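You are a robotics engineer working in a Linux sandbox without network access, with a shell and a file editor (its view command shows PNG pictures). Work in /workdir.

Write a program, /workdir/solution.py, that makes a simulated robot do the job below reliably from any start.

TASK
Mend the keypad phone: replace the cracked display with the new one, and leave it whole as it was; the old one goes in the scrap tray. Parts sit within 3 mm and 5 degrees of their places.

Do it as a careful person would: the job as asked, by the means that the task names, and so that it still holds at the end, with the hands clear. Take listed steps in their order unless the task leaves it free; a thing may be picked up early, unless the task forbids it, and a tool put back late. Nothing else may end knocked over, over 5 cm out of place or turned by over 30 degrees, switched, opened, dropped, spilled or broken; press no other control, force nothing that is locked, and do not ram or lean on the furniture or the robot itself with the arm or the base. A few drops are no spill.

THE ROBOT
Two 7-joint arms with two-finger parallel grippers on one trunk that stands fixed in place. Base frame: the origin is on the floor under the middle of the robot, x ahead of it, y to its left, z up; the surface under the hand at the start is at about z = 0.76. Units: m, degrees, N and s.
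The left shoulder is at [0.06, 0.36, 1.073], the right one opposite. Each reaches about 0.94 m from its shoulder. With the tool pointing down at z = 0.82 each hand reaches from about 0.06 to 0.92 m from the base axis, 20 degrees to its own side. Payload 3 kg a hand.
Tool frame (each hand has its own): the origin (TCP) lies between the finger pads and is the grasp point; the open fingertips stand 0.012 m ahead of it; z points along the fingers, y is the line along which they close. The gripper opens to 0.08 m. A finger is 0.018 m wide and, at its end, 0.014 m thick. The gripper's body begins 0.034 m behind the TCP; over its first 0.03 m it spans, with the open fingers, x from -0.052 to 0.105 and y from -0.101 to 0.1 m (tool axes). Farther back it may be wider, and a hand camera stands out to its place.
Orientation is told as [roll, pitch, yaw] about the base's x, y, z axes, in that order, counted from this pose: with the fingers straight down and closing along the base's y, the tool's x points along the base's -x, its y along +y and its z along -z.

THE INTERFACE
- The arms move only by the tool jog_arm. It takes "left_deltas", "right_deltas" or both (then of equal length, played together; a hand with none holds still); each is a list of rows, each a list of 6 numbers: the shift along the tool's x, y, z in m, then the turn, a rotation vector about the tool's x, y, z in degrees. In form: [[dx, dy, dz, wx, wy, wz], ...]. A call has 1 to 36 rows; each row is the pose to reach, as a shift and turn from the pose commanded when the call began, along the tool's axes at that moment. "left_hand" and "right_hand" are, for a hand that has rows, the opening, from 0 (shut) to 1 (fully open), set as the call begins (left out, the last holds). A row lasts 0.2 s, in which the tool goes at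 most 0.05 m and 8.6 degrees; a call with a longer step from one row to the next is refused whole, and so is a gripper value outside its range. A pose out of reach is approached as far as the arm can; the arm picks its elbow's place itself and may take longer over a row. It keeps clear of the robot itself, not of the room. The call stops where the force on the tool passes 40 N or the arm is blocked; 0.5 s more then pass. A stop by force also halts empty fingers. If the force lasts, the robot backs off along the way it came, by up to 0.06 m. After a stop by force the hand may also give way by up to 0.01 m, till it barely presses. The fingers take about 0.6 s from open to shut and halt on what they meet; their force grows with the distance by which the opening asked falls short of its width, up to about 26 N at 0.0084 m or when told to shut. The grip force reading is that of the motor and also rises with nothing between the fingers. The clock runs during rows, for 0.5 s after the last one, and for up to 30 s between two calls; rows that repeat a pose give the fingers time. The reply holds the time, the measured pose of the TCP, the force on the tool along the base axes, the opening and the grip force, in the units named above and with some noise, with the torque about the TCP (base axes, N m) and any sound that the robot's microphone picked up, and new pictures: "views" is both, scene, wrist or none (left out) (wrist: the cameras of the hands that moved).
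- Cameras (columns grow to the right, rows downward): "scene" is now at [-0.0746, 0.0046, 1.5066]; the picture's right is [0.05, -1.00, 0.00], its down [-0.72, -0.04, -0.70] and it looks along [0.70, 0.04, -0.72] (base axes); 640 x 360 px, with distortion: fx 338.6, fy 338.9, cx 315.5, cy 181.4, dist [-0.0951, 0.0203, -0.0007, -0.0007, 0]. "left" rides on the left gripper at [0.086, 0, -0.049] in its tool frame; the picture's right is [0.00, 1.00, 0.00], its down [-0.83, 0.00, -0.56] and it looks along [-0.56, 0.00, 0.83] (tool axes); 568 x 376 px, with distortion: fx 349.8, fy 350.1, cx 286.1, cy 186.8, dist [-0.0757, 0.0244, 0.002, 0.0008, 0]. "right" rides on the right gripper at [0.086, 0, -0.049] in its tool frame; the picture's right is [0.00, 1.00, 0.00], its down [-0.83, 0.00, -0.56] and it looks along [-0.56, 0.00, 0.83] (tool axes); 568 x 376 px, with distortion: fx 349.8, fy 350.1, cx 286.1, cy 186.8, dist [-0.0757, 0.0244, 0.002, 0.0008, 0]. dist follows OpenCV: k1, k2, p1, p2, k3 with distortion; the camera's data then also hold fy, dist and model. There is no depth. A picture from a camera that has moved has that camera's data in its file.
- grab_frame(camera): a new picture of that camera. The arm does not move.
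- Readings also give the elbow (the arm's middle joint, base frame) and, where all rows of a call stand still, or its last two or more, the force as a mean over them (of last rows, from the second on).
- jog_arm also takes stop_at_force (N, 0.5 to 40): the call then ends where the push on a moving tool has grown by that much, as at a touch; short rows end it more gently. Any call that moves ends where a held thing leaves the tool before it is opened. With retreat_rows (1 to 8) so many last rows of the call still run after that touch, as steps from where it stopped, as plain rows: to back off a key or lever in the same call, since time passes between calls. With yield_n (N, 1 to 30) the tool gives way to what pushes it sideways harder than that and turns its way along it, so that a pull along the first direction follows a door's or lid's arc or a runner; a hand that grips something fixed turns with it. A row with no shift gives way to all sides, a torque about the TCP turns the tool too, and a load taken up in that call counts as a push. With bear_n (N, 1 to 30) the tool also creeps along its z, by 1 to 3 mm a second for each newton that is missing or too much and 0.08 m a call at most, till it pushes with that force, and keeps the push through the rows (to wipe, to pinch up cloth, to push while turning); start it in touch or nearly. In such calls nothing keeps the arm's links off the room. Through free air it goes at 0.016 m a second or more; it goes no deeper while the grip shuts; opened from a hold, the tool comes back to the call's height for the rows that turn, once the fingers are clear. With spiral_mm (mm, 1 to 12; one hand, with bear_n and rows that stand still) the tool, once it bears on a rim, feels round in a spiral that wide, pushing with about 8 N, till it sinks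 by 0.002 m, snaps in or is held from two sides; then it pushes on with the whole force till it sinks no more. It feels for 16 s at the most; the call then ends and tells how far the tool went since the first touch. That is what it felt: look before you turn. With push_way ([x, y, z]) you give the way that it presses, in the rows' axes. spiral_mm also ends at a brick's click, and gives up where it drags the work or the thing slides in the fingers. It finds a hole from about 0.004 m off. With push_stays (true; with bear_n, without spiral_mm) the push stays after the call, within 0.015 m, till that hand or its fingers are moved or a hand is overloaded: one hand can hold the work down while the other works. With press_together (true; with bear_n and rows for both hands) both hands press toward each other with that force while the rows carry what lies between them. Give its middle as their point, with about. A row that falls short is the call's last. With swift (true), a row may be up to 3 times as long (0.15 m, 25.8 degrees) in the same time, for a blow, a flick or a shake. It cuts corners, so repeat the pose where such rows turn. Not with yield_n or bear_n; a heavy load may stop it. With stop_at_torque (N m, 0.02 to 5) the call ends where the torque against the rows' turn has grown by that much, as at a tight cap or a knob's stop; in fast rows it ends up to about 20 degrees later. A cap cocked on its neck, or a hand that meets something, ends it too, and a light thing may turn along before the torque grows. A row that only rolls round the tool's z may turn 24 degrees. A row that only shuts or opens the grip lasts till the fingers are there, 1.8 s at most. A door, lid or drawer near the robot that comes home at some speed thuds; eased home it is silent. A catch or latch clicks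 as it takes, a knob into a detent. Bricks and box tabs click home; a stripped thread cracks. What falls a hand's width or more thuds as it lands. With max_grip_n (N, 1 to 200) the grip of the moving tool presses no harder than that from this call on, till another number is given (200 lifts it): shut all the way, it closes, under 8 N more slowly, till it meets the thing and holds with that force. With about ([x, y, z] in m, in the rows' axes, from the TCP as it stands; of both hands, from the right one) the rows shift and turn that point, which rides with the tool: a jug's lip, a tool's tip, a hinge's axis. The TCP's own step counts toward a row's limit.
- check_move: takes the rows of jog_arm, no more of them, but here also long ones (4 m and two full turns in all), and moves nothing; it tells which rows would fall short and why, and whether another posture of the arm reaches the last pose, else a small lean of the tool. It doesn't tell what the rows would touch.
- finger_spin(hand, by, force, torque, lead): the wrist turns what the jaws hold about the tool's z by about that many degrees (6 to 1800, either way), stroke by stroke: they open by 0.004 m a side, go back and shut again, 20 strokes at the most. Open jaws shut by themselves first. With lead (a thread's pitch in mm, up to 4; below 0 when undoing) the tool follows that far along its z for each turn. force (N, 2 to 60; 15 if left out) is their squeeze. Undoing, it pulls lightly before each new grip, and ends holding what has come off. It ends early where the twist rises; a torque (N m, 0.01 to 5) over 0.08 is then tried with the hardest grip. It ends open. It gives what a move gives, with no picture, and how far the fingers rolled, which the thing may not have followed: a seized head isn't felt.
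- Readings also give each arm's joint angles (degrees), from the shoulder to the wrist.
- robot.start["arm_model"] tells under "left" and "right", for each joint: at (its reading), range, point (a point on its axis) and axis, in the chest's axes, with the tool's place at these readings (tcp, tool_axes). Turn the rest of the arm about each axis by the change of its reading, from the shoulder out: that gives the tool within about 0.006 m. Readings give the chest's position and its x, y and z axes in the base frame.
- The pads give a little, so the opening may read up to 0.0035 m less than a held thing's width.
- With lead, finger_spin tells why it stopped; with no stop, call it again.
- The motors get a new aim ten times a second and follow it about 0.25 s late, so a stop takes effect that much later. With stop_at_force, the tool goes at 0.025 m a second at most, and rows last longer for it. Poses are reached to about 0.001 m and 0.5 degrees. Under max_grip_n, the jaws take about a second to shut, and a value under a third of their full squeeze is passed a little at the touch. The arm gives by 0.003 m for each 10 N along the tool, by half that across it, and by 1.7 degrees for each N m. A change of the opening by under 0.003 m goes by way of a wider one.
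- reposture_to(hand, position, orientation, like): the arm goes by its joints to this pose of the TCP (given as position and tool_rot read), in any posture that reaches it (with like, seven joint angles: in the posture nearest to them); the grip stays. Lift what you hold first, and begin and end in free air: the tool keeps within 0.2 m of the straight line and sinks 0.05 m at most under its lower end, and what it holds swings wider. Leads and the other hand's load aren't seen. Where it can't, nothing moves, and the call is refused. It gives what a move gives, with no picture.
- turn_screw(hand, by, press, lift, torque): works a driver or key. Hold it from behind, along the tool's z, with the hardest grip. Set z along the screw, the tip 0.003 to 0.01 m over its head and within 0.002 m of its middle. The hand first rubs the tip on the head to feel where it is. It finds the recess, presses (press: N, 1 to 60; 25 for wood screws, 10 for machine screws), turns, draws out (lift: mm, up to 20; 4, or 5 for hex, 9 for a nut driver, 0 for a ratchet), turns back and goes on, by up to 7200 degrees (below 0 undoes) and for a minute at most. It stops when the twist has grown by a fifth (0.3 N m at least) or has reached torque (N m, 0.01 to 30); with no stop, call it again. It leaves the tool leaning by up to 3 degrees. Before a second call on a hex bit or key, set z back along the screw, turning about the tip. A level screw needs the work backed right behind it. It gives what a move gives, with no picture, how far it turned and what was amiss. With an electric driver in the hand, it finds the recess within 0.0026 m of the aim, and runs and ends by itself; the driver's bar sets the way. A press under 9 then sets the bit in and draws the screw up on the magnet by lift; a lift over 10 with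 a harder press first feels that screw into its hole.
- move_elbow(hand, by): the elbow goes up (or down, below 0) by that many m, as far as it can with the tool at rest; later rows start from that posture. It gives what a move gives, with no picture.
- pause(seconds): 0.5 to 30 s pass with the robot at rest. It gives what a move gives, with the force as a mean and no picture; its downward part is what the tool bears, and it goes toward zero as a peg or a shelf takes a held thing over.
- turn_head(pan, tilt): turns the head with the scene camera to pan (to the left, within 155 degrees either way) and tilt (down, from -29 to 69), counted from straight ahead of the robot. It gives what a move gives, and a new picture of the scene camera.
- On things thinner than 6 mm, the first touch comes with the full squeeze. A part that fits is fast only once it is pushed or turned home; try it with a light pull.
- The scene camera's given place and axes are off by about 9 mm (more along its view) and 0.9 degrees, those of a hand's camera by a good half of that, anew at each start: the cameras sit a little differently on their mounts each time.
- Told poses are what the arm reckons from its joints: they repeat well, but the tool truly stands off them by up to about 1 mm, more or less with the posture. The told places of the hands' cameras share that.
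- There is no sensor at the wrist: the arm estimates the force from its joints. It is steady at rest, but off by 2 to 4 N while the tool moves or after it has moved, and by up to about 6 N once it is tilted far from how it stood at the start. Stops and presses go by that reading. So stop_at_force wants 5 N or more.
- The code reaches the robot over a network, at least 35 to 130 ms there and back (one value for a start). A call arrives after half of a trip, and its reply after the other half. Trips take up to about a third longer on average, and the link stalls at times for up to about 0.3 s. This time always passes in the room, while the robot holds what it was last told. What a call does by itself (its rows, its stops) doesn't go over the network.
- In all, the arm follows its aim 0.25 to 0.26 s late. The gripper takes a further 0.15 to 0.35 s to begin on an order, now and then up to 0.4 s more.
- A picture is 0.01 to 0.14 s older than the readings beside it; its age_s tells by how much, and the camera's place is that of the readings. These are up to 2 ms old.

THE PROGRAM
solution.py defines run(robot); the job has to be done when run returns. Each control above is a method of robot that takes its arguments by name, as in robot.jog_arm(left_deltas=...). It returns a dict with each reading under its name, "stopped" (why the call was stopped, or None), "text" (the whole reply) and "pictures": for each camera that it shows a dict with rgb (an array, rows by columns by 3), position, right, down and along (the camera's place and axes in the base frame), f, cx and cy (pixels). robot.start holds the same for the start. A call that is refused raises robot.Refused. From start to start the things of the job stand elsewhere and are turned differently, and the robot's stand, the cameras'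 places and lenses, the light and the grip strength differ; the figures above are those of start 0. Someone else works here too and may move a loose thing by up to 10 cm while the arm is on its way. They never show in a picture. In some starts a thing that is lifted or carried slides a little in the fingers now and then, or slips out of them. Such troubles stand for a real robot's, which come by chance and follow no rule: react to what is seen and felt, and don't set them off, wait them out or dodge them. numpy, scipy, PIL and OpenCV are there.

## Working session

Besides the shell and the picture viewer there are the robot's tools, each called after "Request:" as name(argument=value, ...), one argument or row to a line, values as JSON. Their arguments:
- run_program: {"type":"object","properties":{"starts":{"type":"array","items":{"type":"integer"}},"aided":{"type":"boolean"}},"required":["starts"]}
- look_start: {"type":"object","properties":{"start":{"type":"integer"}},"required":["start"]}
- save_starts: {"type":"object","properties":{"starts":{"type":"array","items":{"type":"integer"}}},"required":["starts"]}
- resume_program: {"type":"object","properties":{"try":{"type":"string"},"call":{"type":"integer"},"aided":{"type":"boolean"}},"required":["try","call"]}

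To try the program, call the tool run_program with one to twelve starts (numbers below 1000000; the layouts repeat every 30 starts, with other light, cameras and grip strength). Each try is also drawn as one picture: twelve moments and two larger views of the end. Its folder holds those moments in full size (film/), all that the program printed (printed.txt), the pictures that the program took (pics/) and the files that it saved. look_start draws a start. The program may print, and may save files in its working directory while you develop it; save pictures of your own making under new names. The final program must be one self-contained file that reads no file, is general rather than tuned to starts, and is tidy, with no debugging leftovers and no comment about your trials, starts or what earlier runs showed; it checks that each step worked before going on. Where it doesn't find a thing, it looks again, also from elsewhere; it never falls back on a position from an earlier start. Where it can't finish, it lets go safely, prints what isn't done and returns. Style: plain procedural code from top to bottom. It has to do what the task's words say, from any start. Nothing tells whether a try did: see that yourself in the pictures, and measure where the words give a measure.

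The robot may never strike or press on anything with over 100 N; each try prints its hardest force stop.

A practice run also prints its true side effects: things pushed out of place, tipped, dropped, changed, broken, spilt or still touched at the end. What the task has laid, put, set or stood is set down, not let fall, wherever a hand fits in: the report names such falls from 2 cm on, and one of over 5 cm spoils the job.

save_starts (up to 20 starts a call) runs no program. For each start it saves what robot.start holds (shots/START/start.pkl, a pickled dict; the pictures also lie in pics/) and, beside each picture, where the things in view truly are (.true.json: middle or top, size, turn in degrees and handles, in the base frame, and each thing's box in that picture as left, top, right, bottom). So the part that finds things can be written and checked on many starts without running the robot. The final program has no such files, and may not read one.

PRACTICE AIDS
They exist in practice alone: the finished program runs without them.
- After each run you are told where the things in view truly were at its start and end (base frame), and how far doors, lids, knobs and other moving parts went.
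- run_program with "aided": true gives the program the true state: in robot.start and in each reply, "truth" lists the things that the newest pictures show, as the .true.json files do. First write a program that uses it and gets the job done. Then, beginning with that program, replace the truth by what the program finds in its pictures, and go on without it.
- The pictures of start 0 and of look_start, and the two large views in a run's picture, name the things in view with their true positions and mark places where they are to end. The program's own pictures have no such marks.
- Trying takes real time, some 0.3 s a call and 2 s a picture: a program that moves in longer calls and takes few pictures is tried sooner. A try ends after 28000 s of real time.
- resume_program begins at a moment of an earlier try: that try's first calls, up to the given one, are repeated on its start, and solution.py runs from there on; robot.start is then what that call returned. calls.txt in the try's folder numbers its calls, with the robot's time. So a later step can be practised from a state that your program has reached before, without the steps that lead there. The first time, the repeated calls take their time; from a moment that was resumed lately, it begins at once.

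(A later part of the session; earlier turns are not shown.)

```bash
cd /workdir; cat dev/job.py
```

```text
# ------------------------------------------------------------------ the parts and the bench

BENCH = 0.76
TRAY_FLOOR = 0.004
LANE = -0.15  # this far before the holder's middle the hand passes the leaflet that stands on its left
STRIP = np.array([(-0.228, -0.22), (-0.082, 0.52)])  # corners, from the holder, of the bench where parts are laid
EDGE = -0.2  # this far before the holder's middle the hand can lean out over the edge of the bench
TRAVEL = 0.83  # height of the empty tool on its way
CLEARANCE = 0.007  # of a carried part over other things


def part(width, seat, tip, spot, below=(), carried=0.014, snaps=False, outward=0.0):
    """width: between the fingers; seat: x and z from the holder; tip: of the fingers over the foot;
    spot: x and y from the holder where it is best laid down; below: what shows in the phone before it
    goes on; carried: height over bare bench; outward: how far from the phone's end it is lowered."""
    return SimpleNamespace(width=width, seat=pose(seat[0], 0, seat[1]), tip=tip, spot=spot, below=list(below),
                           carried=carried, snaps=snaps, outward=outward)


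PARTS = {
    "plain bumper": part(0.059, (-0.0614, 0.025), 0.006, (-0.195, 0.34), ["front shell", "torch bumper"],
                         snaps=True, outward=-0.0012),
    "torch bumper": part(0.059, (0.0614, 0.025), 0.006, (-0.145, 0.34), ["front shell"], snaps=True, outward=0.0012),
    "front shell": part(0.054, (0, 0.029), 0.0018, (-0.155, 0.245), ["bezel", "keypad"], snaps=True),
    "keypad": part(0.044, (-0.0297, 0.0306), 0.002, (-0.16, 0.16), ["bezel"]),
    "bezel": part(0.044, (0.026, 0.032), 0.0008, (-0.16, 0.08), ["new display"]),
    "cracked display": part(0.04, (0.0256, 0.0307), 0.0021, (-0.165, -0.01), carried=0.022),
    "new display": part(0.04, (0.0256, 0.0307), 0.0018, (-0.165, -0.01), carried=0.022),
}
COVERS = ["plain bumper", "torch bumper", "front shell", "keypad", "bezel"]  # from the top down

SHOULDERS = {"left": (0.06, 0.36, 1.073), "right": (0.06, -0.36, 1.073)}
PARKED = {"left": pose(0.45, 0.4, 1.02) @ DOWN, "right": pose(0.45, -0.4, 1.02) @ DOWN}
MOUNT = pose(0.086, 0, -0.049, -34.2, 0, 90)  # a hand's camera in the tool's axes, as designed


class Retry(Exception):
    """A step did not work, and is begun again from what is seen."""


class GiveUp(Exception):
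    """The job cannot be finished."""


def level(place):
    return pose(*place[:3, 3], yaw=angles(place)[2])


def in_holder(job, place):
    return inv(job.places["holder"]) @ place


def sag(name, place):
    """How far the lowest corner of a part lies under the middle of its foot."""
    return place[2, 3] - apply(place, SHAPES[name].corners)[:, 2].min()


def tipped(place):
    """By how many degrees, in whole quarter turns, a part has tipped over about its y."""
    return 90 * round(angles(place)[1] / 90)


def lying(name, pitch):
    """The pose of a part that has tipped over by this much, from the middle of the side it lies on."""
    corners = apply(pose(pitch=pitch), SHAPES[name].corners)
    return pose(-corners[:, 0].mean(), 0, -corners[:, 2].min(), pitch=pitch) if pitch else pose()


def base(name, place):
    """The pose of the side that a part lies on."""
    return place @ inv(lying(name, tipped(place)))


def ground(job, name, points):
    """Heights of the known things, but for this one, at some points."""
    heights = np.full(len(points), job.places["holder"][2, 3])
    for other, place in job.places.items():
        if other != name and norm(points.mean(0) - place[:3, 3]) < 0.25:
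            local = apply(inv(level(place)), points)[:, :2]
            for solid in SHAPES[other].solids:
                corners = apply(inv(level(place)) @ place, grid(*solid))
                under = ((local > corners.min(0)[:2]) & (local < corners.max(0)[:2])).all(1)
                heights[under] = np.maximum(heights[under], place[2, 3] + corners[:, 2].max())
    return heights


def heights_under(job, name, place, room):
    """Heights of the known things under a part at this place and the fingers beside it, with room all round."""
    model = SHAPES[name]
    xs = np.linspace(min(model.low[0], -0.01) - room, max(model.high[0], 0.01) + room, 24)
    ys = span(model.high[1] + 0.016 + room, 0.004)
    return ground(job, name, apply(level(base(name, place)), grid(xs, ys, [0])))


def bench_spot(job, hand, name, at_edge):
    """The nearest place to a part's own, or to the edge before that, that is bare, roomy and in reach."""
    model, holder, (x, y) = SHAPES[name], job.places["holder"], PARTS[name].spot
    middles = grid([EDGE] if at_edge else x + span(0.03, 0.01), y + span(0.5, 0.01))
    for middle in middles[np.argsort(norm((middles - (x, y)) * (2, 1), axis=1))]:
        low, high = middle + model.low[:2] - (0.004, 0.022), middle + model.high[:2] + (0.004, 0.022)
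        spot = holder @ pose(*middle)
        if ((low > STRIP[0]).all() and (high < STRIP[1]).all()
                and ((job.clutter > low) & (job.clutter < high)).all(1).sum() <= 20
                and heights_under(job, name, spot, 0.025 if at_edge else 0.012).max() <= holder[2, 3]
                and all(reaches(either, grip_pose(name, spot, 0)) for either in (hand, "left"))):
            return spot
    raise GiveUp(f"there is no room on the bench for the {name}")


def tray_spot(job):
    """The middle of the tray's floor, turned as little as the tray's sides allow."""
    tray = job.places["tray"]
    return pose(*tray[:2, 3], job.places["holder"][2, 3] + TRAY_FLOOR, yaw=(angles(tray)[2] + 55) % 90 - 55)


def seat_of(job, name):
    """Where a part belongs, reckoned from where the bumpers sat on the two ends of the phone."""
    near, far = job.ends["plain bumper"], job.ends["torch bumper"]
    middle = pose(*(near + far) / 2, yaw=np.degrees(np.arctan2(far[1] - near[1], far[0] - near[0])))
    return shifted(middle, z=-PARTS["plain bumper"].seat[2, 3]) @ PARTS[name].seat


# ------------------------------------------------------------------ moving


def measured(job, hand):
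    return pose(*job.reply[hand + "_position"], *job.reply[hand + "_tool_rot"]) @ DOWN


def gap(job, hand):
    return job.reply[hand + "_finger_gap"]


def jog(job, hand, poses, opening=None, **options):
    """One call to the arm. Keeps track of the pose it is commanded to, and tells if it got there."""
    start = job.aims[hand]
    if opening is not None:
        options[hand + "_hand"] = float(np.clip(opening / 0.08, 0, 1))
    options[hand + "_deltas"] = [change(start, place).tolist() for place in poses]
    job.reply = job.robot.jog_arm(**options)
    job.heard += " ".join(line for line in job.reply["text"].splitlines() if line.startswith("heard"))
    stopped, now = job.reply["stopped"], measured(job, hand)
    if stopped and "row's line" in stopped:
        line = poses[-1][:3, 3] - start[:3, 3]
        job.aims[hand] = between(start, poses[-1], (now[:3, 3] - start[:3, 3]) @ line / max(line @ line, 1e-9))
    elif stopped or "bear_n" in options or "out of reach" in job.reply["text"]:
        job.aims[hand] = now
    else:
        job.aims[hand] = poses[-1]
    return not stopped


def move(job, hand, *corners, step=0.04, **options):
    """Moves the tool straight from pose to pose, and tells if it got there without being stopped."""
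    poses = [job.aims[hand]]
    for corner in corners:
        start, way = poses[-1], change(poses[-1], corner)
        count = max(1, int(np.ceil(max(norm(way[:3]) / step, norm(way[3:]) / 7.5))))
        poses += [between(start, corner, (k + 1) / count) for k in range(count)]
    return all(jog(job, hand, poses[first:first + 36], **options) for first in range(1, len(poses), 36))


def rise(job, hand, height, step=0.015):
    move(job, hand, shifted(job.aims[hand], z=height), step=step)


def settle(job, hand, **options):
    """Lets the tool come to rest in free air, and draws the commanded pose toward the measured one."""
    jog(job, hand, [job.aims[hand]] * 2, **options)
    job.aims[hand] = between(job.aims[hand], measured(job, hand), 0.5)


def set_fingers(job, hand, opening):
    jog(job, hand, [job.aims[hand]], opening=opening)


def way(job, start, end, step):
    """Poses from one place to another, by the lane where the straight way could meet the leaflet."""
    first, last = in_holder(job, start)[:2, 3], in_holder(job, end)[:2, 3]
    corners = [first, last]
    if max(first[1], last[1]) > 0.02 and abs(first[1] - last[1]) > 0.02:
        corners[1:1] = [(min(first[0], LANE), first[1]), (min(last[0], LANE), last[1])]
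    corners = apply(job.places["holder"], np.column_stack([corners, np.zeros(len(corners))]))
    lengths = np.r_[0, np.cumsum(norm(np.diff(corners, axis=0), axis=1))]
    poses = []
    for fraction in np.linspace(0, 1, int(lengths[-1] / step) + 2):
        poses.append(between(start, end, fraction))
        poses[-1][:2, 3] = [np.interp(fraction * lengths[-1], lengths, corners[:, axis]) for axis in (0, 1)]
    return poses


def travel(job, hand, goal, **options):
    """Takes the empty hand to a pose, over everything on the bench. The other hand makes way first."""
    other = "right" if hand == "left" else "left"
    if apart(job.aims[other], PARKED[other]) > 0.05 and goal is not PARKED[hand]:
        travel(job, other, PARKED[other])
    poses = way(job, job.aims[hand], goal, 0.04)
    for place in poses:
        place[2, 3] = max(place[2, 3], TRAVEL)
    if not move(job, hand, *poses, goal, step=0.045, **options):
        raise Retry("the arm was stopped on its way")


def over(tool):
    """The pose above this one from which the hand looks before it comes down."""
    return shifted(tool, z=max(0.03, TRAVEL - tool[2, 3]))


def reaches(hand, tool):
    """Whether the wrist, which sits behind and beside the tool, is within the arm's length."""
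    wrist = tool[:3, 3] - 0.207 * tool[:3, 2] - SHOULDERS[hand]
    along = wrist @ tool[:3, 2]
    return np.hypot(norm(wrist - along * tool[:3, 2]) - 0.088, along) < 0.714


def grip_pose(name, place, lean):
    """The tool's pose for holding a part, leaning so that the wrist is nearer to the robot."""
    under = base(name, place)
    roll, pitch, yaw = angles(under)
    tip = 0.003 if tipped(place) else PARTS[name].tip - 0.005 * abs(np.sin(np.radians(pitch)))
    tip += 0.0063 * np.sin(np.radians(lean))
    return (pose(*under[:3, 3], roll=np.clip(roll, -12, 12), yaw=yaw) @ pose(z=tip, pitch=-lean)
            @ DOWN @ pose(z=-0.012))


def least_lean(hand, name, *places):
    """The least lean with which a hand reaches a part at all these places, or None."""
    for lean in range(15 if "bumper" in name else 9):
        if all(reaches(hand, grip_pose(name, place, lean)) for place in places):
            return lean
    return None


# ------------------------------------------------------------------ looking


def look(job, hand, sought=None):
    """A picture from the hand at rest. The fingers and the known things, but for the one sought, hide others."""
    settle(job, hand, views="wrist")
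    tool = measured(job, hand)
    screens = [(place, SHAPES[name].solids) for name, place in job.places.items() if name != sought]
    return make_view(job.reply["pictures"][hand], tool @ job.mounts[hand], screens + [(tool, fingers(gap(job, hand)))])


def look_at(job, hand, point, distance, sought=None):
    """A picture of a point on the bench, from as near to this distance as the arm gets."""
    tool = shifted(DOWN, *(point - apply(DOWN @ MOUNT, (0, 0, distance))))
    while not reaches(hand, tool):
        inward = np.subtract(SHOULDERS[hand], tool[:3, 3])[:2]
        tool = shifted(tool, *(0.01 * inward / norm(inward)))
    travel(job, hand, tool, opening=0.08)
    return look(job, hand, sought)


def calibrate(job, hand):
    """Finds how a hand's camera sits on its mount, from the fingertips at two openings."""
    pairs = []
    for opening in (0.03, 0.08):
        set_fingers(job, hand, opening)
        view = look(job, hand)
        view.camera, view.screens = MOUNT, []
        pairs.append((view, fingertips(gap(job, hand))))
    shifts = grid(span(0.016, 0.001), span(0.016, 0.001), span(0.03, 0.002)) @ MOUNT[:3, :3].T
    fits = []
    for shift in (shift for view, tips in pairs for shift in likely_places(view, tips, shifts, [pose()], 3, 2)):
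        def tool_seen(numbers):
            return MOUNT @ inv(pose(*numbers)) @ inv(MOUNT) @ shift
        numbers, shares = align(lambda numbers: [(view, tips, tool_seen(numbers)) for view, tips in pairs],
                                (0.005, 0.005, 0.005, 0.5, 0.5, 0.5))
        fits.append((np.mean(shares), inv(tool_seen(numbers)) @ MOUNT))
    share, job.mounts[hand] = max(fits, key=lambda fit: fit[0])
    job.tips[hand] = pairs
    return share > 0.55


def find_holder(job):
    """Finds the holder with the head's camera, then closely with the left hand's, which it helps to calibrate."""
    model = SHAPES["holder"]
    for pan, head_tilt in ((10, 45), (35, 45), (-20, 45), (10, 35), (10, 58)):
        job.reply = job.robot.turn_head(pan=pan, tilt=head_tilt)
        picture = job.reply["pictures"]["scene"]
        view = make_view(picture, told_camera(picture))
        middles = grid(np.arange(0.45, 1, 0.004), np.arange(-0.4, 0.6, 0.004), [BENCH])
        places = likely_places(view, model, middles, [pose(yaw=yaw) for yaw in span(10, 10)], 1, 6)
        share, rough = best_fit(view, model, places, (0.01, 0.01, 0.001, 0.1, 0.1, 2))[0]
        if share < 0.55:
            continue
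        job.places["holder"] = rough = pose(*rough[:2, 3], BENCH, yaw=angles(rough)[2])
        view = look_at(job, "left", apply(rough, (-0.04, 0, 0)), 0.3, "holder")
        middles = rough[:3, 3] + grid(span(0.06, 0.002), span(0.06, 0.002), span(0.008, 0.008))
        places = likely_places(view, model, middles, [pose(yaw=yaw) for yaw in span(12, 4)], 3, 4)
        share, holder = best_fit(view, model, places, (0.005, 0.005, 0.005, 1, 1, 2))[0]
        if share < 0.6:
            continue
        job.places["holder"] = holder = level(holder)
        views = [view, look_at(job, "left", apply(holder, (-0.01, 0, 0.02)), 0.2, "holder")]
        mount = job.mounts["left"]

        def scene(numbers):
            fix, place = pose(*numbers[:6]), holder @ pose(*numbers[6:9], yaw=numbers[9])
            return ([(view, model, view.camera @ inv(fix) @ inv(view.camera) @ place) for view in views]
                    + [(view, tips, MOUNT @ inv(mount @ fix)) for view, tips in job.tips["left"]])
        numbers = align(scene, (0.003, 0.003, 0.003, 1, 1, 1, 0.005, 0.005, 0.005, 1), (8, 6, 4, 3, 2, 2))[0]
        job.mounts["left"] = mount @ pose(*numbers[:6])
        job.places["holder"] = holder @ pose(*numbers[6:9], yaw=numbers[9])
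        return
    raise GiveUp("the phone's holder was not found")


def survey(job):
    """Marks where the strip of bench before the holder and the leaflet is not bare wood."""
    holder = job.places["holder"]
< truncated lines 315-372 >
...0.3),
                             (-0.1, 0, 0.22), (0, -0.28, 0.28), (0, 0.28, 0.28)):
        point = np.r_[guess[:2, 3] + (dx, dy), BENCH]
        hand = "left" if point[1] > -0.2 else "right"
        place = find_anywhere(job, look_at(job, hand, point, distance), name, guess)
        if place is not None:
            view = look_at(job, "left" if place[1, 3] > -0.2 else "right", place[:3, 3], 0.19)
            place = find_near(job, view, name, place)
        if place is not None:
            job.places[name] = place
            return
    raise GiveUp(f"the {name} was not found")


def confirm(job, view, name, reach=0.012):
    """Notes where a thing is now: about where it was, or else wherever a search finds it. Tells which."""
    place = find_near(job, view, name, job.places[name], reach)
    if place is None:
        search(job, name, job.places[name])
    else:
        job.places[name] = place
    return place is not None


def inspect(job, hand, name, lean):
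    """Looks at a part from just above, with the fingers open for it. Tells if it was about where it had been."""
    for _ in range(3):
        guess = job.places[name]
        travel(job, hand, over(grip_pose(name, guess, lean)), opening=PARTS[name].width + 0.012)
        if not confirm(job, look(job, hand, name), name):
            return False
        if apart(job.places[name], guess) < 0.003:
            break
    return True


# ------------------------------------------------------------------ handling


def check_held(job, hand, name):
    """Makes sure that the part is still between the fingers, else finds where it fell."""
    if gap(job, hand) < PARTS[name].width - 0.012:
        guess, job.hold = level(measured(job, hand) @ job.hold), None
        rise(job, hand, 0.04)
        search(job, name, guess)
        raise Retry("it slipped out of the fingers")


def see_held(job, hand, name):
    """Measures how the part sits between the fingers, where it may slide and turn."""
    view = look(job, hand, name)
    check_held(job, hand, name)
    model, tool = SHAPES[name], measured(job, hand)
    guess = tool @ job.hold
    middles = guess[:3, 3] + grid(span(0.008, 0.001), [0], np.arange(-0.014, 0.005, 0.001)) @ guess[:3, :3].T
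    turns = [shifted(guess, *-guess[:3, 3]) @ pose(pitch=pitch) for pitch in span(16, 4)]
    places = [guess] + likely_places(view, model, middles, turns, 2, 3)
    share, place = best_fit(view, model, places, (0.003, 0.001, 0.003, 0.5, 3, 1), 0.3)[0]
    turn = change(guess, place)[4]
    if abs(turn) < 1.5:
        place = best_fit(view, model, [place @ pose(pitch=-turn)], (0.003, 0.001, 0.003, 0.5, 0.05, 1))[0][1]
    if share > 0.4:
        job.hold = inv(tool) @ place
    job.places[name] = tool @ job.hold
    return view


def drag(job, hand, name, lean):
    """Draws a part that cannot be gripped downhill and toward free bench, with the shut fingers on its top."""
    place = job.places[name]
    steps = [0.03 * np.array([np.cos(way), np.sin(way)]) for way in np.arange(12) * np.pi / 6]
    steps = [step for step in steps if step[0] > 0 or in_holder(job, shifted(place, *step))[0, 3] > STRIP[0, 0] + 0.03]
    step = min(steps, key=lambda step: heights_under(job, name, shifted(place, *step), 0.004).mean()
               - 0.3 * step @ place[:2, 2])
    top = shifted(level(place), *step / 5, SHAPES[name].high[2]) @ pose(pitch=-lean) @ DOWN @ pose(z=-0.012)
    travel(job, hand, over(top), opening=0)
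    move(job, hand, shifted(top, z=0.016), step=0.02, stop_at_force=8)
    move(job, hand, shifted(top, z=-0.012), step=0.003, stop_at_force=5)
    move(job, hand, shifted(job.aims[hand], *step), step=0.002, bear_n=4, stop_at_force=15)
    move(job, hand, over(job.aims[hand]))
    search(job, name, level(shifted(place, *step)))


def grasp(job, hand, name, lean):
    """Comes down beside a part, looks at it once more and shuts the fingers. Tells if they have it."""
    grip = grip_pose(name, job.places[name], lean)
    move(job, hand, shifted(grip, z=0.022 + sag(name, job.places[name])), step=0.02)
    move(job, hand, grip, step=0.015, stop_at_force=8)
    if not confirm(job, look(job, hand, name), name, 0.005):
        raise Retry("it was moved while the hand came down")
    place = job.places[name]
    if "bumper" in name:
        job.ends.setdefault(name, place[:3, 3])
    grip = grip_pose(name, place, lean)
    if apart(grip, measured(job, hand)) > 0.0006:
        move(job, hand, grip, step=0.003, stop_at_force=6)
    if measured(job, hand)[2, 3] - grip[2, 3] > SHAPES[name].high[2] / 2:
        return False
    set_fingers(job, hand, 0)
    if abs(gap(job, hand) - PARTS[name].width) > 0.006:
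        set_fingers(job, hand, PARTS[name].width + 0.012)
        return False
    job.hold = inv(measured(job, hand)) @ place
    job.hold[1, 3] = 0
    return True


def pick(job, hand, name, lean):
    """Grips a part and lifts it clear. One that lies too awkwardly is first drawn to a better place."""
    if not inspect(job, hand, name, lean):
        raise Retry("it was not where it had been")
    if abs(angles(job.places[name])[0]) > 10 or not grasp(job, hand, name, lean):
        move(job, hand, over(job.aims[hand]), step=0.015)
        drag(job, hand, name, lean)
        raise Retry("the fingers had no room beside it")
    job.fitted.discard(name)
    place = job.places[name]
    height = heights_under(job, name, place, 0.004).max() + CLEARANCE + sag(name, place) - place[2, 3]
    rise(job, hand, 0.006, step=0.003)
    rise(job, hand, max(height, PARTS[name].carried) - 0.006, step=0.01)
    see_held(job, hand, name)


def resting(job, name, goal):
    """How the held part can stand on a place: aslant, on its lowest edge, if the hand would have to lean too far."""
    roll, pitch, yaw = angles(goal @ inv(job.hold) @ DOWN)
    place = pose(0, 0, 0, np.clip(roll, -3, 3), np.clip(pitch, -16, 8), yaw) @ DOWN @ job.hold
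    place[:3, 3] = goal[:3, 3]
    return shifted(place, z=sag(name, place))


def carry(job, hand, name, goal):
    """Carries the held part to just over a place, low but clear of all on the way, and looks at it there."""
    poses = way(job, job.aims[hand] @ job.hold, resting(job, name, goal), 0.025)
    floor = job.places["holder"][2, 3] + PARTS[name].carried
    heights = np.array([max(heights_under(job, name, place, 0.006).max() + CLEARANCE, floor) + sag(name, place)
                        for place in poses])
    for k, place in enumerate(poses):
        place[2, 3] = heights[max(k - 1, 0):k + 2].max()
    arrived = move(job, hand, *(place @ inv(job.hold) for place in poses), step=0.03)
    check_held(job, hand, name)
    if not arrived:
        raise Retry("the arm was stopped on its way")
    return see_held(job, hand, name)


def lower(job, hand, name, goal, force=5):
    """Lowers the held part till it touches. Gives how far over its goal it then stands."""
    goal = resting(job, name, goal)
    move(job, hand, shifted(goal @ inv(job.hold), z=-0.006), step=0.002, stop_at_force=force)
    check_held(job, hand, name)
    return (measured(job, hand) @ job.hold)[2, 3] - goal[2, 3]


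def release(job, hand, name):
    """Lets go of the part, rises, and sees where it has stayed."""
    job.places[name], job.hold = level(measured(job, hand) @ job.hold), None
    set_fingers(job, hand, PARTS[name].width + 0.009)
    move(job, hand, over(job.aims[hand]), step=0.015)
    view = look(job, hand, name)
    confirm(job, view, name, 0.006)
    return view


def set_down(job, hand, name, spot):
    """Lowers the held part onto a place and lets go. A touch that comes early is tried once more, harder."""
    if lower(job, hand, name, spot) > 0.003:
        lower(job, hand, name, spot, 8)
    return release(job, hand, name)


def lay_on_bench(job, hand, name):
    spot = bench_spot(job, hand, name)
    carry(job, hand, name, spot)
    set_down(job, hand, name, spot)


def lay_in_tray(job, hand, name):
    """Sets the held part down in the tray, if that is still there."""
    view = carry(job, hand, name, tray_spot(job))
    view.screens = [(job.places[name], SHAPES[name].solids), view.screens[-1]]
    tray = find_near(job, view, "tray", job.places["tray"])
    if tray is None:
        lay_on_bench(job, hand, name)
        search(job, "tray", job.places["tray"])
        raise Retry("the tray was not where it had been")
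    job.places["tray"] = tray
    move(job, hand, shifted(resting(job, name, tray_spot(job)), z=0.018) @ inv(job.hold))
    view = set_down(job, hand, name, tray_spot(job))
    view.screens = [view.screens[-1]]
    confirm(job, view, "tray")


def fit(job, hand, name):
    """Lowers the held part into its seat and presses it home, shifting it a little each time it catches."""
    seat, details = seat_of(job, name), PARTS[name]
    carry(job, hand, name, seat)
    above = job.places[name][2, 3] - seat[2, 3]
    for dx, dy in ((0, 0), (0, 0), (0, 0.0006), (0, -0.0006), (0.0007, 0), (-0.0007, 0)):
        goal = seat @ pose(dx + details.outward, dy)
        if tilt(resting(job, name, goal)) > 2:
            raise Retry("it has turned in the fingers")
        for _ in range(3):
            move(job, hand, shifted(goal, z=above) @ inv(job.hold), step=0.01)
            settle(job, hand)
            if apart(measured(job, hand) @ job.hold, shifted(goal, z=above)) < 0.0005:
                break
        job.heard = ""
        if lower(job, hand, name, goal) < 0.004:
            inward = seat[:2, 0] * -details.outward * ("snap" not in job.heard)
            move(job, hand, shifted(job.aims[hand], *inward, -0.003), step=0.001)
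            rise(job, hand, 0.0025)
        see_held(job, hand, name)
        height = job.places[name][2, 3] - seat[2, 3]
        if "snap" in job.heard if details.snaps else height < 0.0011:
            job.fitted.add(name)
            release(job, hand, name)
            return
        rise(job, hand, max(above - height, 0.003), step=0.005)
        see_held(job, hand, name)
        if "pop" in job.heard:
            job.fitted.discard("front shell")
            raise Retry("it caught, and pulled the shell loose")
    raise Retry("it did not go into its seat")


def bring(job, name, goal):
    """Takes a part to its goal ("bench", "tray" or "seat"), or first to the bench where one move won't do."""
    source, choices = job.places[name], []
    if goal == "seat" and tilt(source) < 5:
        choices += [("left", seat_of(job, name), fit)]
    if goal == "tray" and tilt(source) < 5:
        choices += [(hand, tray_spot(job), lay_in_tray) for hand in SHOULDERS]
    for hand, target, put in choices + [(hand, source, lay_on_bench) for hand in SHOULDERS]:
        lean = least_lean(hand, name, source, target)
        if lean is not None:
            job.holding = hand, name
            pick(job, hand, name, lean)
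            put(job, hand, name)
            return
    raise GiveUp(f"the {name} is out of reach")


def is_done(job, name, goal):
    """Whether a part, as last seen, lies at its goal."""
    place = job.places[name]
    if goal == "seat":
        off = np.abs(change(seat_of(job, name), place))
        return name in job.fitted and (off < (0.002, 0.0013, 0.0015, 2, 2, 2.5)).all()
    if goal == "tray":
        return (np.abs((inv(job.places["tray"]) @ place)[:3, 3]) < (0.032, 0.036, 0.008)).all() and tilt(place) < 5
    return in_holder(job, place)[2, 3] < 0.015 and tilt(place) < 5


def steps_to_mend(job, name):
    """Inspects the parts that show under this one, or on the whole phone. Gives the steps that put them right."""
    shown = PARTS[name].below if name in PARTS else COVERS[2::-1]
    for k, other in enumerate(shown):
        inspect(job, "left", other, least_lean("left", other, job.places[other]) or 0)
        if not is_done(job, other, "seat"):
            print(f"{other}: it has left its seat")
            return ([(upper, "bench") for upper in reversed(shown[k:])] + [(other, "check")]
                    + [(upper, "seat") for upper in shown[k:]] + [(name, "check")])
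    return []


# ------------------------------------------------------------------ the job


def get_ready(job):
    """Calibrates the hands' cameras and finds the phone, the bare bench, the tray and the new display."""
    for hand in PARKED:
        move(job, hand, PARKED[hand])
    for hand in PARKED:
        if not any(calibrate(job, hand) for _ in range(2)):
            raise GiveUp(f"the {hand} camera does not show its fingertips")
    find_holder(job)
    holder = job.places["holder"]
    for name in COVERS + ["cracked display"]:
        job.places[name] = holder @ PARTS[name].seat
    survey(job)
    search(job, "tray", holder @ pose(-0.1, -0.15))
    search(job, "new display", holder @ pose(-0.05, -0.13))
    job.places["rest"] = shifted(level(job.places["new display"]), z=-0.014)


def work(job, steps):
    """Works through the steps. After a mishap on the way in, the parts below are checked before they are covered."""
    for _ in range(120):
        if not steps:
            return
        name, goal = steps[0]
        try:
            if job.hold is not None:
                lay_on_bench(job, *job.holding)
            elif goal == "check":
                steps[:1] = steps_to_mend(job, name)
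            elif is_done(job, name, goal):
                print("done: {} to its {}".format(*steps.pop(0)))
            else:
                bring(job, name, goal)
        except Retry as trouble:
            print(f"{name}: {trouble}")
            if goal == "seat":
                steps[:0] = [(name, "bench"), (name, "check")]
    raise GiveUp("too many steps went wrong")


def clear_hands(job):
    """Sets down what is still held, right where it is, and takes both hands away from the bench."""
    if job.hold is not None:
        hand = job.holding[0]
        move(job, hand, shifted(job.aims[hand], z=-0.07), step=0.004, stop_at_force=5)
        set_fingers(job, hand, gap(job, hand) + 0.01)
    for hand in PARKED:
        if apart(job.aims[hand], PARKED[hand]) > 0.05:
            rise(job, hand, 0.04)
            move(job, hand, *way(job, job.aims[hand], PARKED[hand], 0.04), step=0.045)


def run(robot):
    job = SimpleNamespace(robot=robot, reply=robot.start, heard="", hold=None, holding=None, aims={}, tips={},
                          mounts={hand: MOUNT for hand in PARKED}, places={}, ends={}, fitted=set())
    job.aims = {hand: measured(job, hand) for hand in PARKED}
    steps = [(name, "bench") for name in COVERS] + [("cracked display", "tray"), ("new display", "seat")]
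    steps += [(name, "seat") for name in reversed(COVERS)] + [("phone", "check")]
    try:
        get_ready(job)
        work(job, steps)
        print("The phone is mended and whole, and the cracked display is in the scrap tray.")
    except (GiveUp, Retry, robot.Refused) as trouble:
        print(f"stopped: {trouble}")
        print("not done: " + ", ".join(f"{name} ({goal})" for name, goal in steps))
    clear_hands(job)
```

```bash
cd /workdir; cat dev/tail.py; cat dev/drop.py; cat dev/show.py; cat dev/t7.py; cat tr.sh
```

```text
# ======== development logging
import pickle, time, traceback, builtins, sys
LOG=[]; CUR={}; TXT=[]; TRUE={}
def dprint(*a):
    TXT.append(f"[{CUR.get('n',0)} t{CUR.get('t')} p{len(LOG)-1}] "+' '.join(map(str,a)))
print=dprint
def fmt(T): return 'None' if T is None else str(np.round(np.r_[T[:3,3]*1000,angles(T)],1).tolist())
def truepose(name):
    t=TRUE.get({'bezel':'steel bezel','tray':'scrap tray','holder':'front shell'}.get(name,name))
    if not t: return ''
    T=pose(*t['centre'][:2],t['foot_top_z'][0],yaw=t['yaw']+90)@pose(0.004 if name=='bezel' else 0)
    return f"TRUE {np.round(T[:3,3]*1000,0).tolist()} yaw {t['yaw']+90} tilt {t['tilt']}"
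class Proxy:
    def __init__(s,r): s._r=r; s.start=r.start; s.Refused=r.Refused; s.note(r.start,'start')
    def note(s,r,what,kw={}):
        CUR['t']=r.get('time_s')
        for t in r.get('truth') or []: TRUE[t['name']]=t
        stack=[f.name for f in traceback.extract_stack() if f.name in FUNCS]
        if r.get('pictures'):
            j=CUR.get('job')
            LOG.append(dict(n=CUR.get('n',0),stack=stack,name=CUR.get('name'),reply={k:v for k,v in r.items() if k not in('text','arm_model')},
                            places=dict(j.places) if j else {},mounts=dict(j.mounts) if j else {},hold=j.hold if j else None,fits=[]))
        st=r.get('stopped') or ''; tx=r.get('text','')
        extra=[l for l in tx.split('\n') if l.startswith('heard') or 'reach' in l or 'short' in l]
        if (st and 'as much as was asked' not in st) or extra: dprint('   *','/'.join(stack[-3:]),'' if 'as much as' in st else st[:90],extra)
        h='right' if 'right_deltas' in kw else 'left'
        if h+'_position' in r: CALLS.append(f"{CUR.get('n',0)} t{r['time_s']} {'/'.join(stack)} {h} {r[h+'_position']} {r[h+'_tool_rot']} F{r[h+'_wrist_force']} gap {r[h+'_finger_gap']} {'TOUCH' if 'as much' in st else st[:60]} {extra or ''}")
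    def __getattr__(s,k):
        def f(**kw):
            r=getattr(s._r,k)(**kw); CUR['n']=CUR.get('n',0)+1; s.note(r,k,kw); return r
        return f
CALLS=[]
FUNCS={k for k,v in list(globals().items()) if callable(v) and getattr(v,'__module__',None)==run.__module__ and k not in('run','jog','move','settle','look','work','rise','Proxy','dprint','fmt','truepose')}
def wrap(fname,after):
    g=globals()[fname]
    def w(*a,**k):
        out=g(*a,**k); after(out,*a,**k); return out
    globals()[fname]=w
_jog=jog
def jog(job,*a,**k): CUR['job']=job; return _jog(job,*a,**k)
_bring=bring
def bring(job,name,goal): CUR['name']=name; dprint('=====',name,goal); return _bring(job,name,goal)
_inspect=inspect
def inspect(job,hand,name,lean): CUR['name']=name; return _inspect(job,hand,name,lean)
def _bf(out,view,model,places,spread,wanted=0):
    CUR['prev']=CUR.get('share'); CUR['share']=[round(float(s),2) for s,_ in out[:4]]
    if LOG and out: LOG[-1]['fits'].append(([n for n,m in SHAPES.items() if m is model][0],out[0][0],out[0][1]))
wrap('best_fit',_bf)
wrap('recognise',lambda out,job,view,name,places,least,wanted=0: CUR.update(rec=CUR['share']))
wrap('find_near',lambda out,job,view,name,guess,reach=0: dprint('  near',name,fmt(out),CUR.get('rec'),truepose(name)))
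wrap('find_anywhere',lambda out,job,view,name,guess: dprint('  anywhere',name,fmt(out),CUR.get('rec'),truepose(name)))
wrap('see_held',lambda out,job,hand,name: dprint('  held',name,fmt(inv(DOWN)@job.hold),CUR['share'],'at',fmt(job.places[name]),truepose(name)))
wrap('calibrate',lambda out,job,hand: dprint('  mount',hand,fmt(inv(MOUNT)@job.mounts[hand]),out))
wrap('find_holder',lambda out,job: dprint('  holder',fmt(job.places['holder']),truepose('holder'),'mount',fmt(inv(MOUNT)@job.mounts['left'])))
wrap('bench_spot',lambda out,job,hand,name: dprint('  spot',np.round(in_holder(job,out)[:2,3],3).tolist(),len(job.clutter)))
wrap('lower',lambda out,job,hand,name,goal,force=5: dprint('  lower',name,out and round(out*1000,1)))
def _isdone(out,job,name,goal):
    if goal=='seat' and name in job.fitted: dprint('  seated?',name,out,np.round(change(seat_of(job,name),job.places[name])*[1e3,1e3,1e3,1,1,1],1).tolist())
wrap('is_done',_isdone)
_run=run
def run(robot):
    t=time.process_time()
    try: _run(Proxy(robot))
    except Exception: dprint('EXCEPTION',traceback.format_exc())
    j=CUR.get('job')
    for e in LOG:
        for p in e['reply']['pictures'].values(): p['rgb']=cv2.imencode('.png',p['rgb'])[1]
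    pickle.dump(dict(log=LOG,clutter=getattr(j,'clutter',None),ends=j.ends),open('log2.pkl','wb'))
    open('trace.txt','w').write('\n'.join(TXT)+'\n'); open('moves.txt','w').write('\n'.join(CALLS)+'\n')
    builtins.print('cpu',round(time.process_time()-t),'t',CUR['t'],'OK' if any('is mended' in l for l in TXT) else 'FAIL',[l.split('] ',1)[1][-70:] for l in TXT if 'stopped:' in l or 'EXCEPTION' in l or ': it ' in l or 'fingers had' in l or 'tray was' in l][:8])

# ---- dev only: lets parts fall on the way, to exercise the recovery
import random
_carry=carry; DROP={}
def carry(job,hand,name,goal):
    if not DROP:
        rng=random.Random(int(abs(job.robot.start['left_position'][0])*1e5)+int(job.mounts['left'][0,3]*1e7)+SEED)
        DROP['rng']=rng; DROP['n']=-1; DROP['plan']=set(rng.sample(DROP_FROM,DROP_N)); DROP['seen']={}
    key=(name,'in' if 'cracked display' in job.places and is_done(job,'cracked display','tray') and name!='cracked display' else 'out')
    if key in DROP['plan']:
        DROP['plan'].discard(key)
        poses = way(job, job.aims[hand] @ job.hold, resting(job, name, goal), 0.025)
        floor = job.places["holder"][2, 3] + PARTS[name].carried
        heights = np.array([max(heights_under(job, name, place, 0.006).max() + CLEARANCE, floor) + sag(name, place) for place in poses])
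        for k, place in enumerate(poses): place[2, 3] = heights[max(k - 1, 0):k + 2].max()
        near=[k for k,p in enumerate(poses[:-1]) if apart(p,job.places['holder'])<0.17]
        k=DROP['rng'].choice(near); at=between(poses[k],poses[k+1],DROP['rng'].random())
        move(job, hand, *(place @ inv(job.hold) for place in poses[:k+1]+[at]), step=0.03)
        check_held(job,hand,name)
        dprint('TESTDROP',key,fmt(in_holder(job,at)))
        set_fingers(job,hand,PARTS[name].width+0.012); rise(job,hand,0.02); set_fingers(job,hand,0.01)
        check_held(job,hand,name)
    return _carry(job,hand,name,goal)
#!/usr/bin/env python3
# usage: show.py run p1 p2 ... [raw] [sc=1.5] [cols=2]
import sys,pickle
sys.path.insert(0,'/workdir/dev')
from draw import *
import vis
exec(open('/workdir/dev/job.py').read(),vis.__dict__)
from vis import *
def load(run):
    import glob
    d=glob.glob(f'/workdir/runs/{run}')[0]
    return pickle.load(open(d+'/log2.pkl','rb'))
def getview(e,sought=None,screens=True):
    r=e['reply']; h=list(r['pictures'])[0] if len(r['pictures'])==1 else 'scene'
    p=dict(r['pictures'][h]); p['rgb']=cv2.imdecode(p['rgb'],1)
    if h=='scene': return make_view(p,told_camera(p)),None,h
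    tool=tool_pose(r,h)
    sc=[(pl,SHAPES[n].solids) for n,pl in e['places'].items() if n!=(sought or e['name'])] if screens else []
    return make_view(p,tool@e['mounts'].get(h,vis.MOUNT),sc+[(tool,fingers(r[h+'_finger_gap']))]),tool,h
if __name__=='__main__':
    L=load(sys.argv[1])['log']; opts=dict(a.split('=') for a in sys.argv[2:] if '=' in a); ims=[]
    for a in sys.argv[2:]:
        if a.isdigit():
            e=L[int(a)]; v,tool,h=getview(e)
            items=[] if 'raw' in sys.argv else [(SHAPES[n],T) for n,s,T in e['fits'][-1:]]
            crop=[int(c) for c in opts['crop'].split(',')] if 'crop' in opts else None
            ims.append(draw(v,items,float(opts.get('sc',1.5)),crop,flip=h!='scene',text=f"p{a} {e['name']} {'/'.join(e['stack'][-2:])} "+' '.join(f'{s:.2f}' for n,s,T in e['fits'])))
    sheet(ims,int(opts.get('cols',2)))
from show import *
import glob,os,time
def stances(v,name,bench,mid,reach=0.03):
    out=[]
    for p in (0,-90,90,180):
        turns=[pose(yaw=y)@lying(name,p) for y in span(22.5,7.5)]
        pl=likely_places(v,SHAPES[name],np.r_[mid[:2],bench]+grid(span(reach,0.002),span(reach,0.002),[0]),turns,3,2)
        best=[]
        for q in pl:
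            B=base(name,q); L=lying(name,p)
            n,s=align(lambda n:[(v,SHAPES[name],B@pose(*n[:3],yaw=n[3])@L)],(0.004,0.004,ZS,5),wanted=0.3)
            best.append((s[0],(B[2,3]+n[2]-bench)*1000))
        out.append('%.2f/%+.0f'%max(best))
    return ' '.join(out)
for ZS in (0.004,0.00005):
  print('zs',ZS)
  for run,idx in (('014_start7',[17,18,19,20,24,25,26,27]),('014_start10',None),('014_start4',None)):
    L=load(run)['log']
    for i,e in enumerate(L):
        if (i in idx if idx else e['name'] and 'bumper' in e['name'] and e['stack'][-1] in('release','inspect')):
            tr=[t for t in e['reply']['truth'] if t['name']==e['name']]
            if not tr or tr[0]['foot_top_z'][0]>0.77: continue
            v,tool,h=getview(e); print(run[4:],i,e['name'][:5],e['stack'][-1],tr[0]['tilt'],stances(v,e['name'],e['places']['holder'][2,3],np.array(tr[0]['centre'])))
#!/bin/bash
# short digest of a run folder's trace: troubles only
for d in "$@"; do echo "## $d"; grep -E "None|: it |: the |stopped:|not done|EXCEPTION|Error|False|passed its|left the tool|out of reach|thud|falls short|blocked" $d/trace.txt | cut -c1-200 | head -${N:-14}; done
```

```bash
cd /workdir; sed -n 310,378p dev/job.py; cat dev/draw.py; ls runs
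```

```text
def survey(job):
    """Marks where the strip of bench before the holder and the leaflet is not bare wood."""
    holder = job.places["holder"]
    cells = grid(np.arange(*STRIP[:, 0], 0.002), np.arange(*STRIP[:, 1], 0.002), [0])
    seen, marked = np.zeros((2, len(cells)), bool)
    for y in (0.32, -0.04):
        view = look_at(job, "left", apply(holder, (-0.12, y, 0)), 0.3)
        steep = np.hypot(*(cv2.Sobel(view.image, cv2.CV_32F, *order, scale=1 / 8) for order in ((1, 0), (0, 1))))
        shown = in_sight(view, holder, cells)
        marked |= shown & (sample(steep.max(2), pixels(view, holder, cells)[:, None])[:, 0] > 9)
        seen |= shown
    job.clutter = cells[marked | ~seen, :2]


def believable(job, view, name, place):
    """Whether a good match can be the thing itself rather than one that is like it."""
    height = place[2, 3] - sag(name, place) - job.places["holder"][2, 3]
    if "display" in name and shows_cracks(view, place) != (name == "cracked display"):
        return False
    twins = [other for other in job.places if other != name and "bumper" in other and "bumper" in name]
    return -0.008 < height < 0.055 and all(apart(place, job.places[twin]) > 0.02 for twin in twins)


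def recognise(job, view, name, places, least, wanted=0.5):
    """The best fit from these poses that is good enough and believable, or None."""
    for share, place in best_fit(view, SHAPES[name], places, (0.004, 0.004, 0.006, 8, 8, 5), wanted):
        if share > least and believable(job, view, name, place):
            return place
    return None


def find_near(job, view, name, guess, reach=0.012):
    """The pose of a thing that should be about at the guessed one, or None. A slight tilt is taken for none."""
    middles = guess[:3, 3] + grid(span(reach, 0.001), span(reach, 0.001), span(0.004, 0.002))
    turns = [pose(yaw=yaw) @ shifted(guess, *-guess[:3, 3]) for yaw in span(8, 4)]
    place = recognise(job, view, name, [guess] + likely_places(view, SHAPES[name], middles, turns, 3, 3), 0.5, 0.2)
    if place is not None and tilt(place) < (5 if "bumper" in name else 2):
        place = best_fit(view, SHAPES[name], [level(place)], (0.002, 0.002, 0.002, 0.05, 0.05, 2))[0][1]
    return place


def find_anywhere(job, view, name, guess):
    """The pose of a thing that lies flat anywhere in the picture, or aslant near the guessed place, or None."""
    model, bench, yaw = SHAPES[name], job.places["holder"][2, 3], angles(guess)[2]
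    middle = np.r_[guess[:2, 3], bench]
    middles = middle + grid(span(0.26, 0.003), span(0.3, 0.003), [0.004, 0.03][:1 if name == "tray" else 2])
    middles = middles[in_sight(SimpleNamespace(**{**vars(view), "screens": []}), pose(), middles)]
    turns = [pose(yaw=yaw + turn) for turn in span(90 if name == "tray" else 60, 7.5)]
    place = recognise(job, view, name, likely_places(view, model, middles, turns, 3, 8), 0.66)
    if place is None and name != "tray":
        middles = middle + grid(span(0.075, 0.003), span(0.075, 0.003), (0.01, 0.028))
        turns = [pose(0, 0, 0, roll, pitch, yaw + turn)
                 for roll, pitch, turn in grid(span(36, 18), span(36, 18), span(30, 10))]
        place = recognise(job, view, name, likely_places(view, model, middles, turns, 3, 12), 0.62)
    return place


def search(job, name, guess):
    """Looks for a thing around a place, from one viewpoint after another, and notes where it is."""
    job.places.pop(name, None)
    for dx, dy, distance in ((0, 0, 0.24), (0.07, 0, 0.22), (0, -0.14, 0.28), (0, 0.14, 0.28), (-0.04, 0, 0.3),
                             (-0.1, 0, 0.22), (0, -0.28, 0.28), (0, 0.28, 0.28)):
        point = np.r_[guess[:2, 3] + (dx, dy), BENCH]
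        hand = "left" if point[1] > -0.2 else "right"
        place = find_anywhere(job, look_at(job, hand, point, distance), name, guess)
        if place is not None:
            view = look_at(job, "left" if place[1, 3] > -0.2 else "right", place[:3, 3], 0.19)
from vis import *
def draw(view,items,sc=2,crop=None,flip=True,text=''):
    im=cv2.resize(np.clip(view.image,0,255).astype(np.uint8)[...,::-1].copy(),None,fx=sc,fy=sc,interpolation=cv2.INTER_CUBIC)
    for m,T in items:
        idx=facing(view,m,T); idx=idx[in_sight(view,T,m.points[idx])]
        sp,out=edge_pixels(view,m,T,idx); miss,w=nearest_edges(view,m.mixes[idx],sp,out,2)
        for s,e,ww in zip(sp,miss,w):
            p=(s+0.5)*sc-0.5
            cv2.circle(im,tuple(np.round(p*16).astype(int)),16,(0,255,0) if ww>0.3 and abs(e)<1 else (0,255,255) if ww>0.3 else (255,0,255),-1,cv2.LINE_AA,4)
    if flip: im=np.ascontiguousarray(im[::-1,::-1])
    if crop: im=np.ascontiguousarray(im[int(crop[1]*sc):int(crop[3]*sc),int(crop[0]*sc):int(crop[2]*sc)])
    cv2.putText(im,text,(3,im.shape[0]-6),0,0.5,(0,255,255),1)
    return im
def sheet(ims,cols,out='/workdir/m1.png'):
    h=max(i.shape[0] for i in ims); w=max(i.shape[1] for i in ims)
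    W=np.zeros((h*((len(ims)+cols-1)//cols),w*cols,3),np.uint8)
    for i,im in enumerate(ims): W[h*(i//cols):h*(i//cols)+im.shape[0],w*(i%cols):w*(i%cols)+im.shape[1]]=im
    cv2.imwrite(out,W)
def tool_pose(r,h): return pose(*r[h+'_position'],*r[h+'_tool_rot'])@DOWN
NOM=pose(0.086,0,-0.0489,-34.2,0,90)
np.set_printoptions(suppress=True,precision=2,linewidth=200)
002_start1
004_start1
005_start0
006_start0
007_start0
008_start1
009_start0
010_start1
010_start17
010_start2
010_start3
011_start10
011_start11
011_start12
011_start13
011_start4
011_start5
011_start6
011_start7
011_start8
011_start9
012_start0
012_start2
013_start1
013_start17
013_start2
013_start4
013_start5
013_start6
014_start10
014_start11
014_start12
014_start4
014_start7
```

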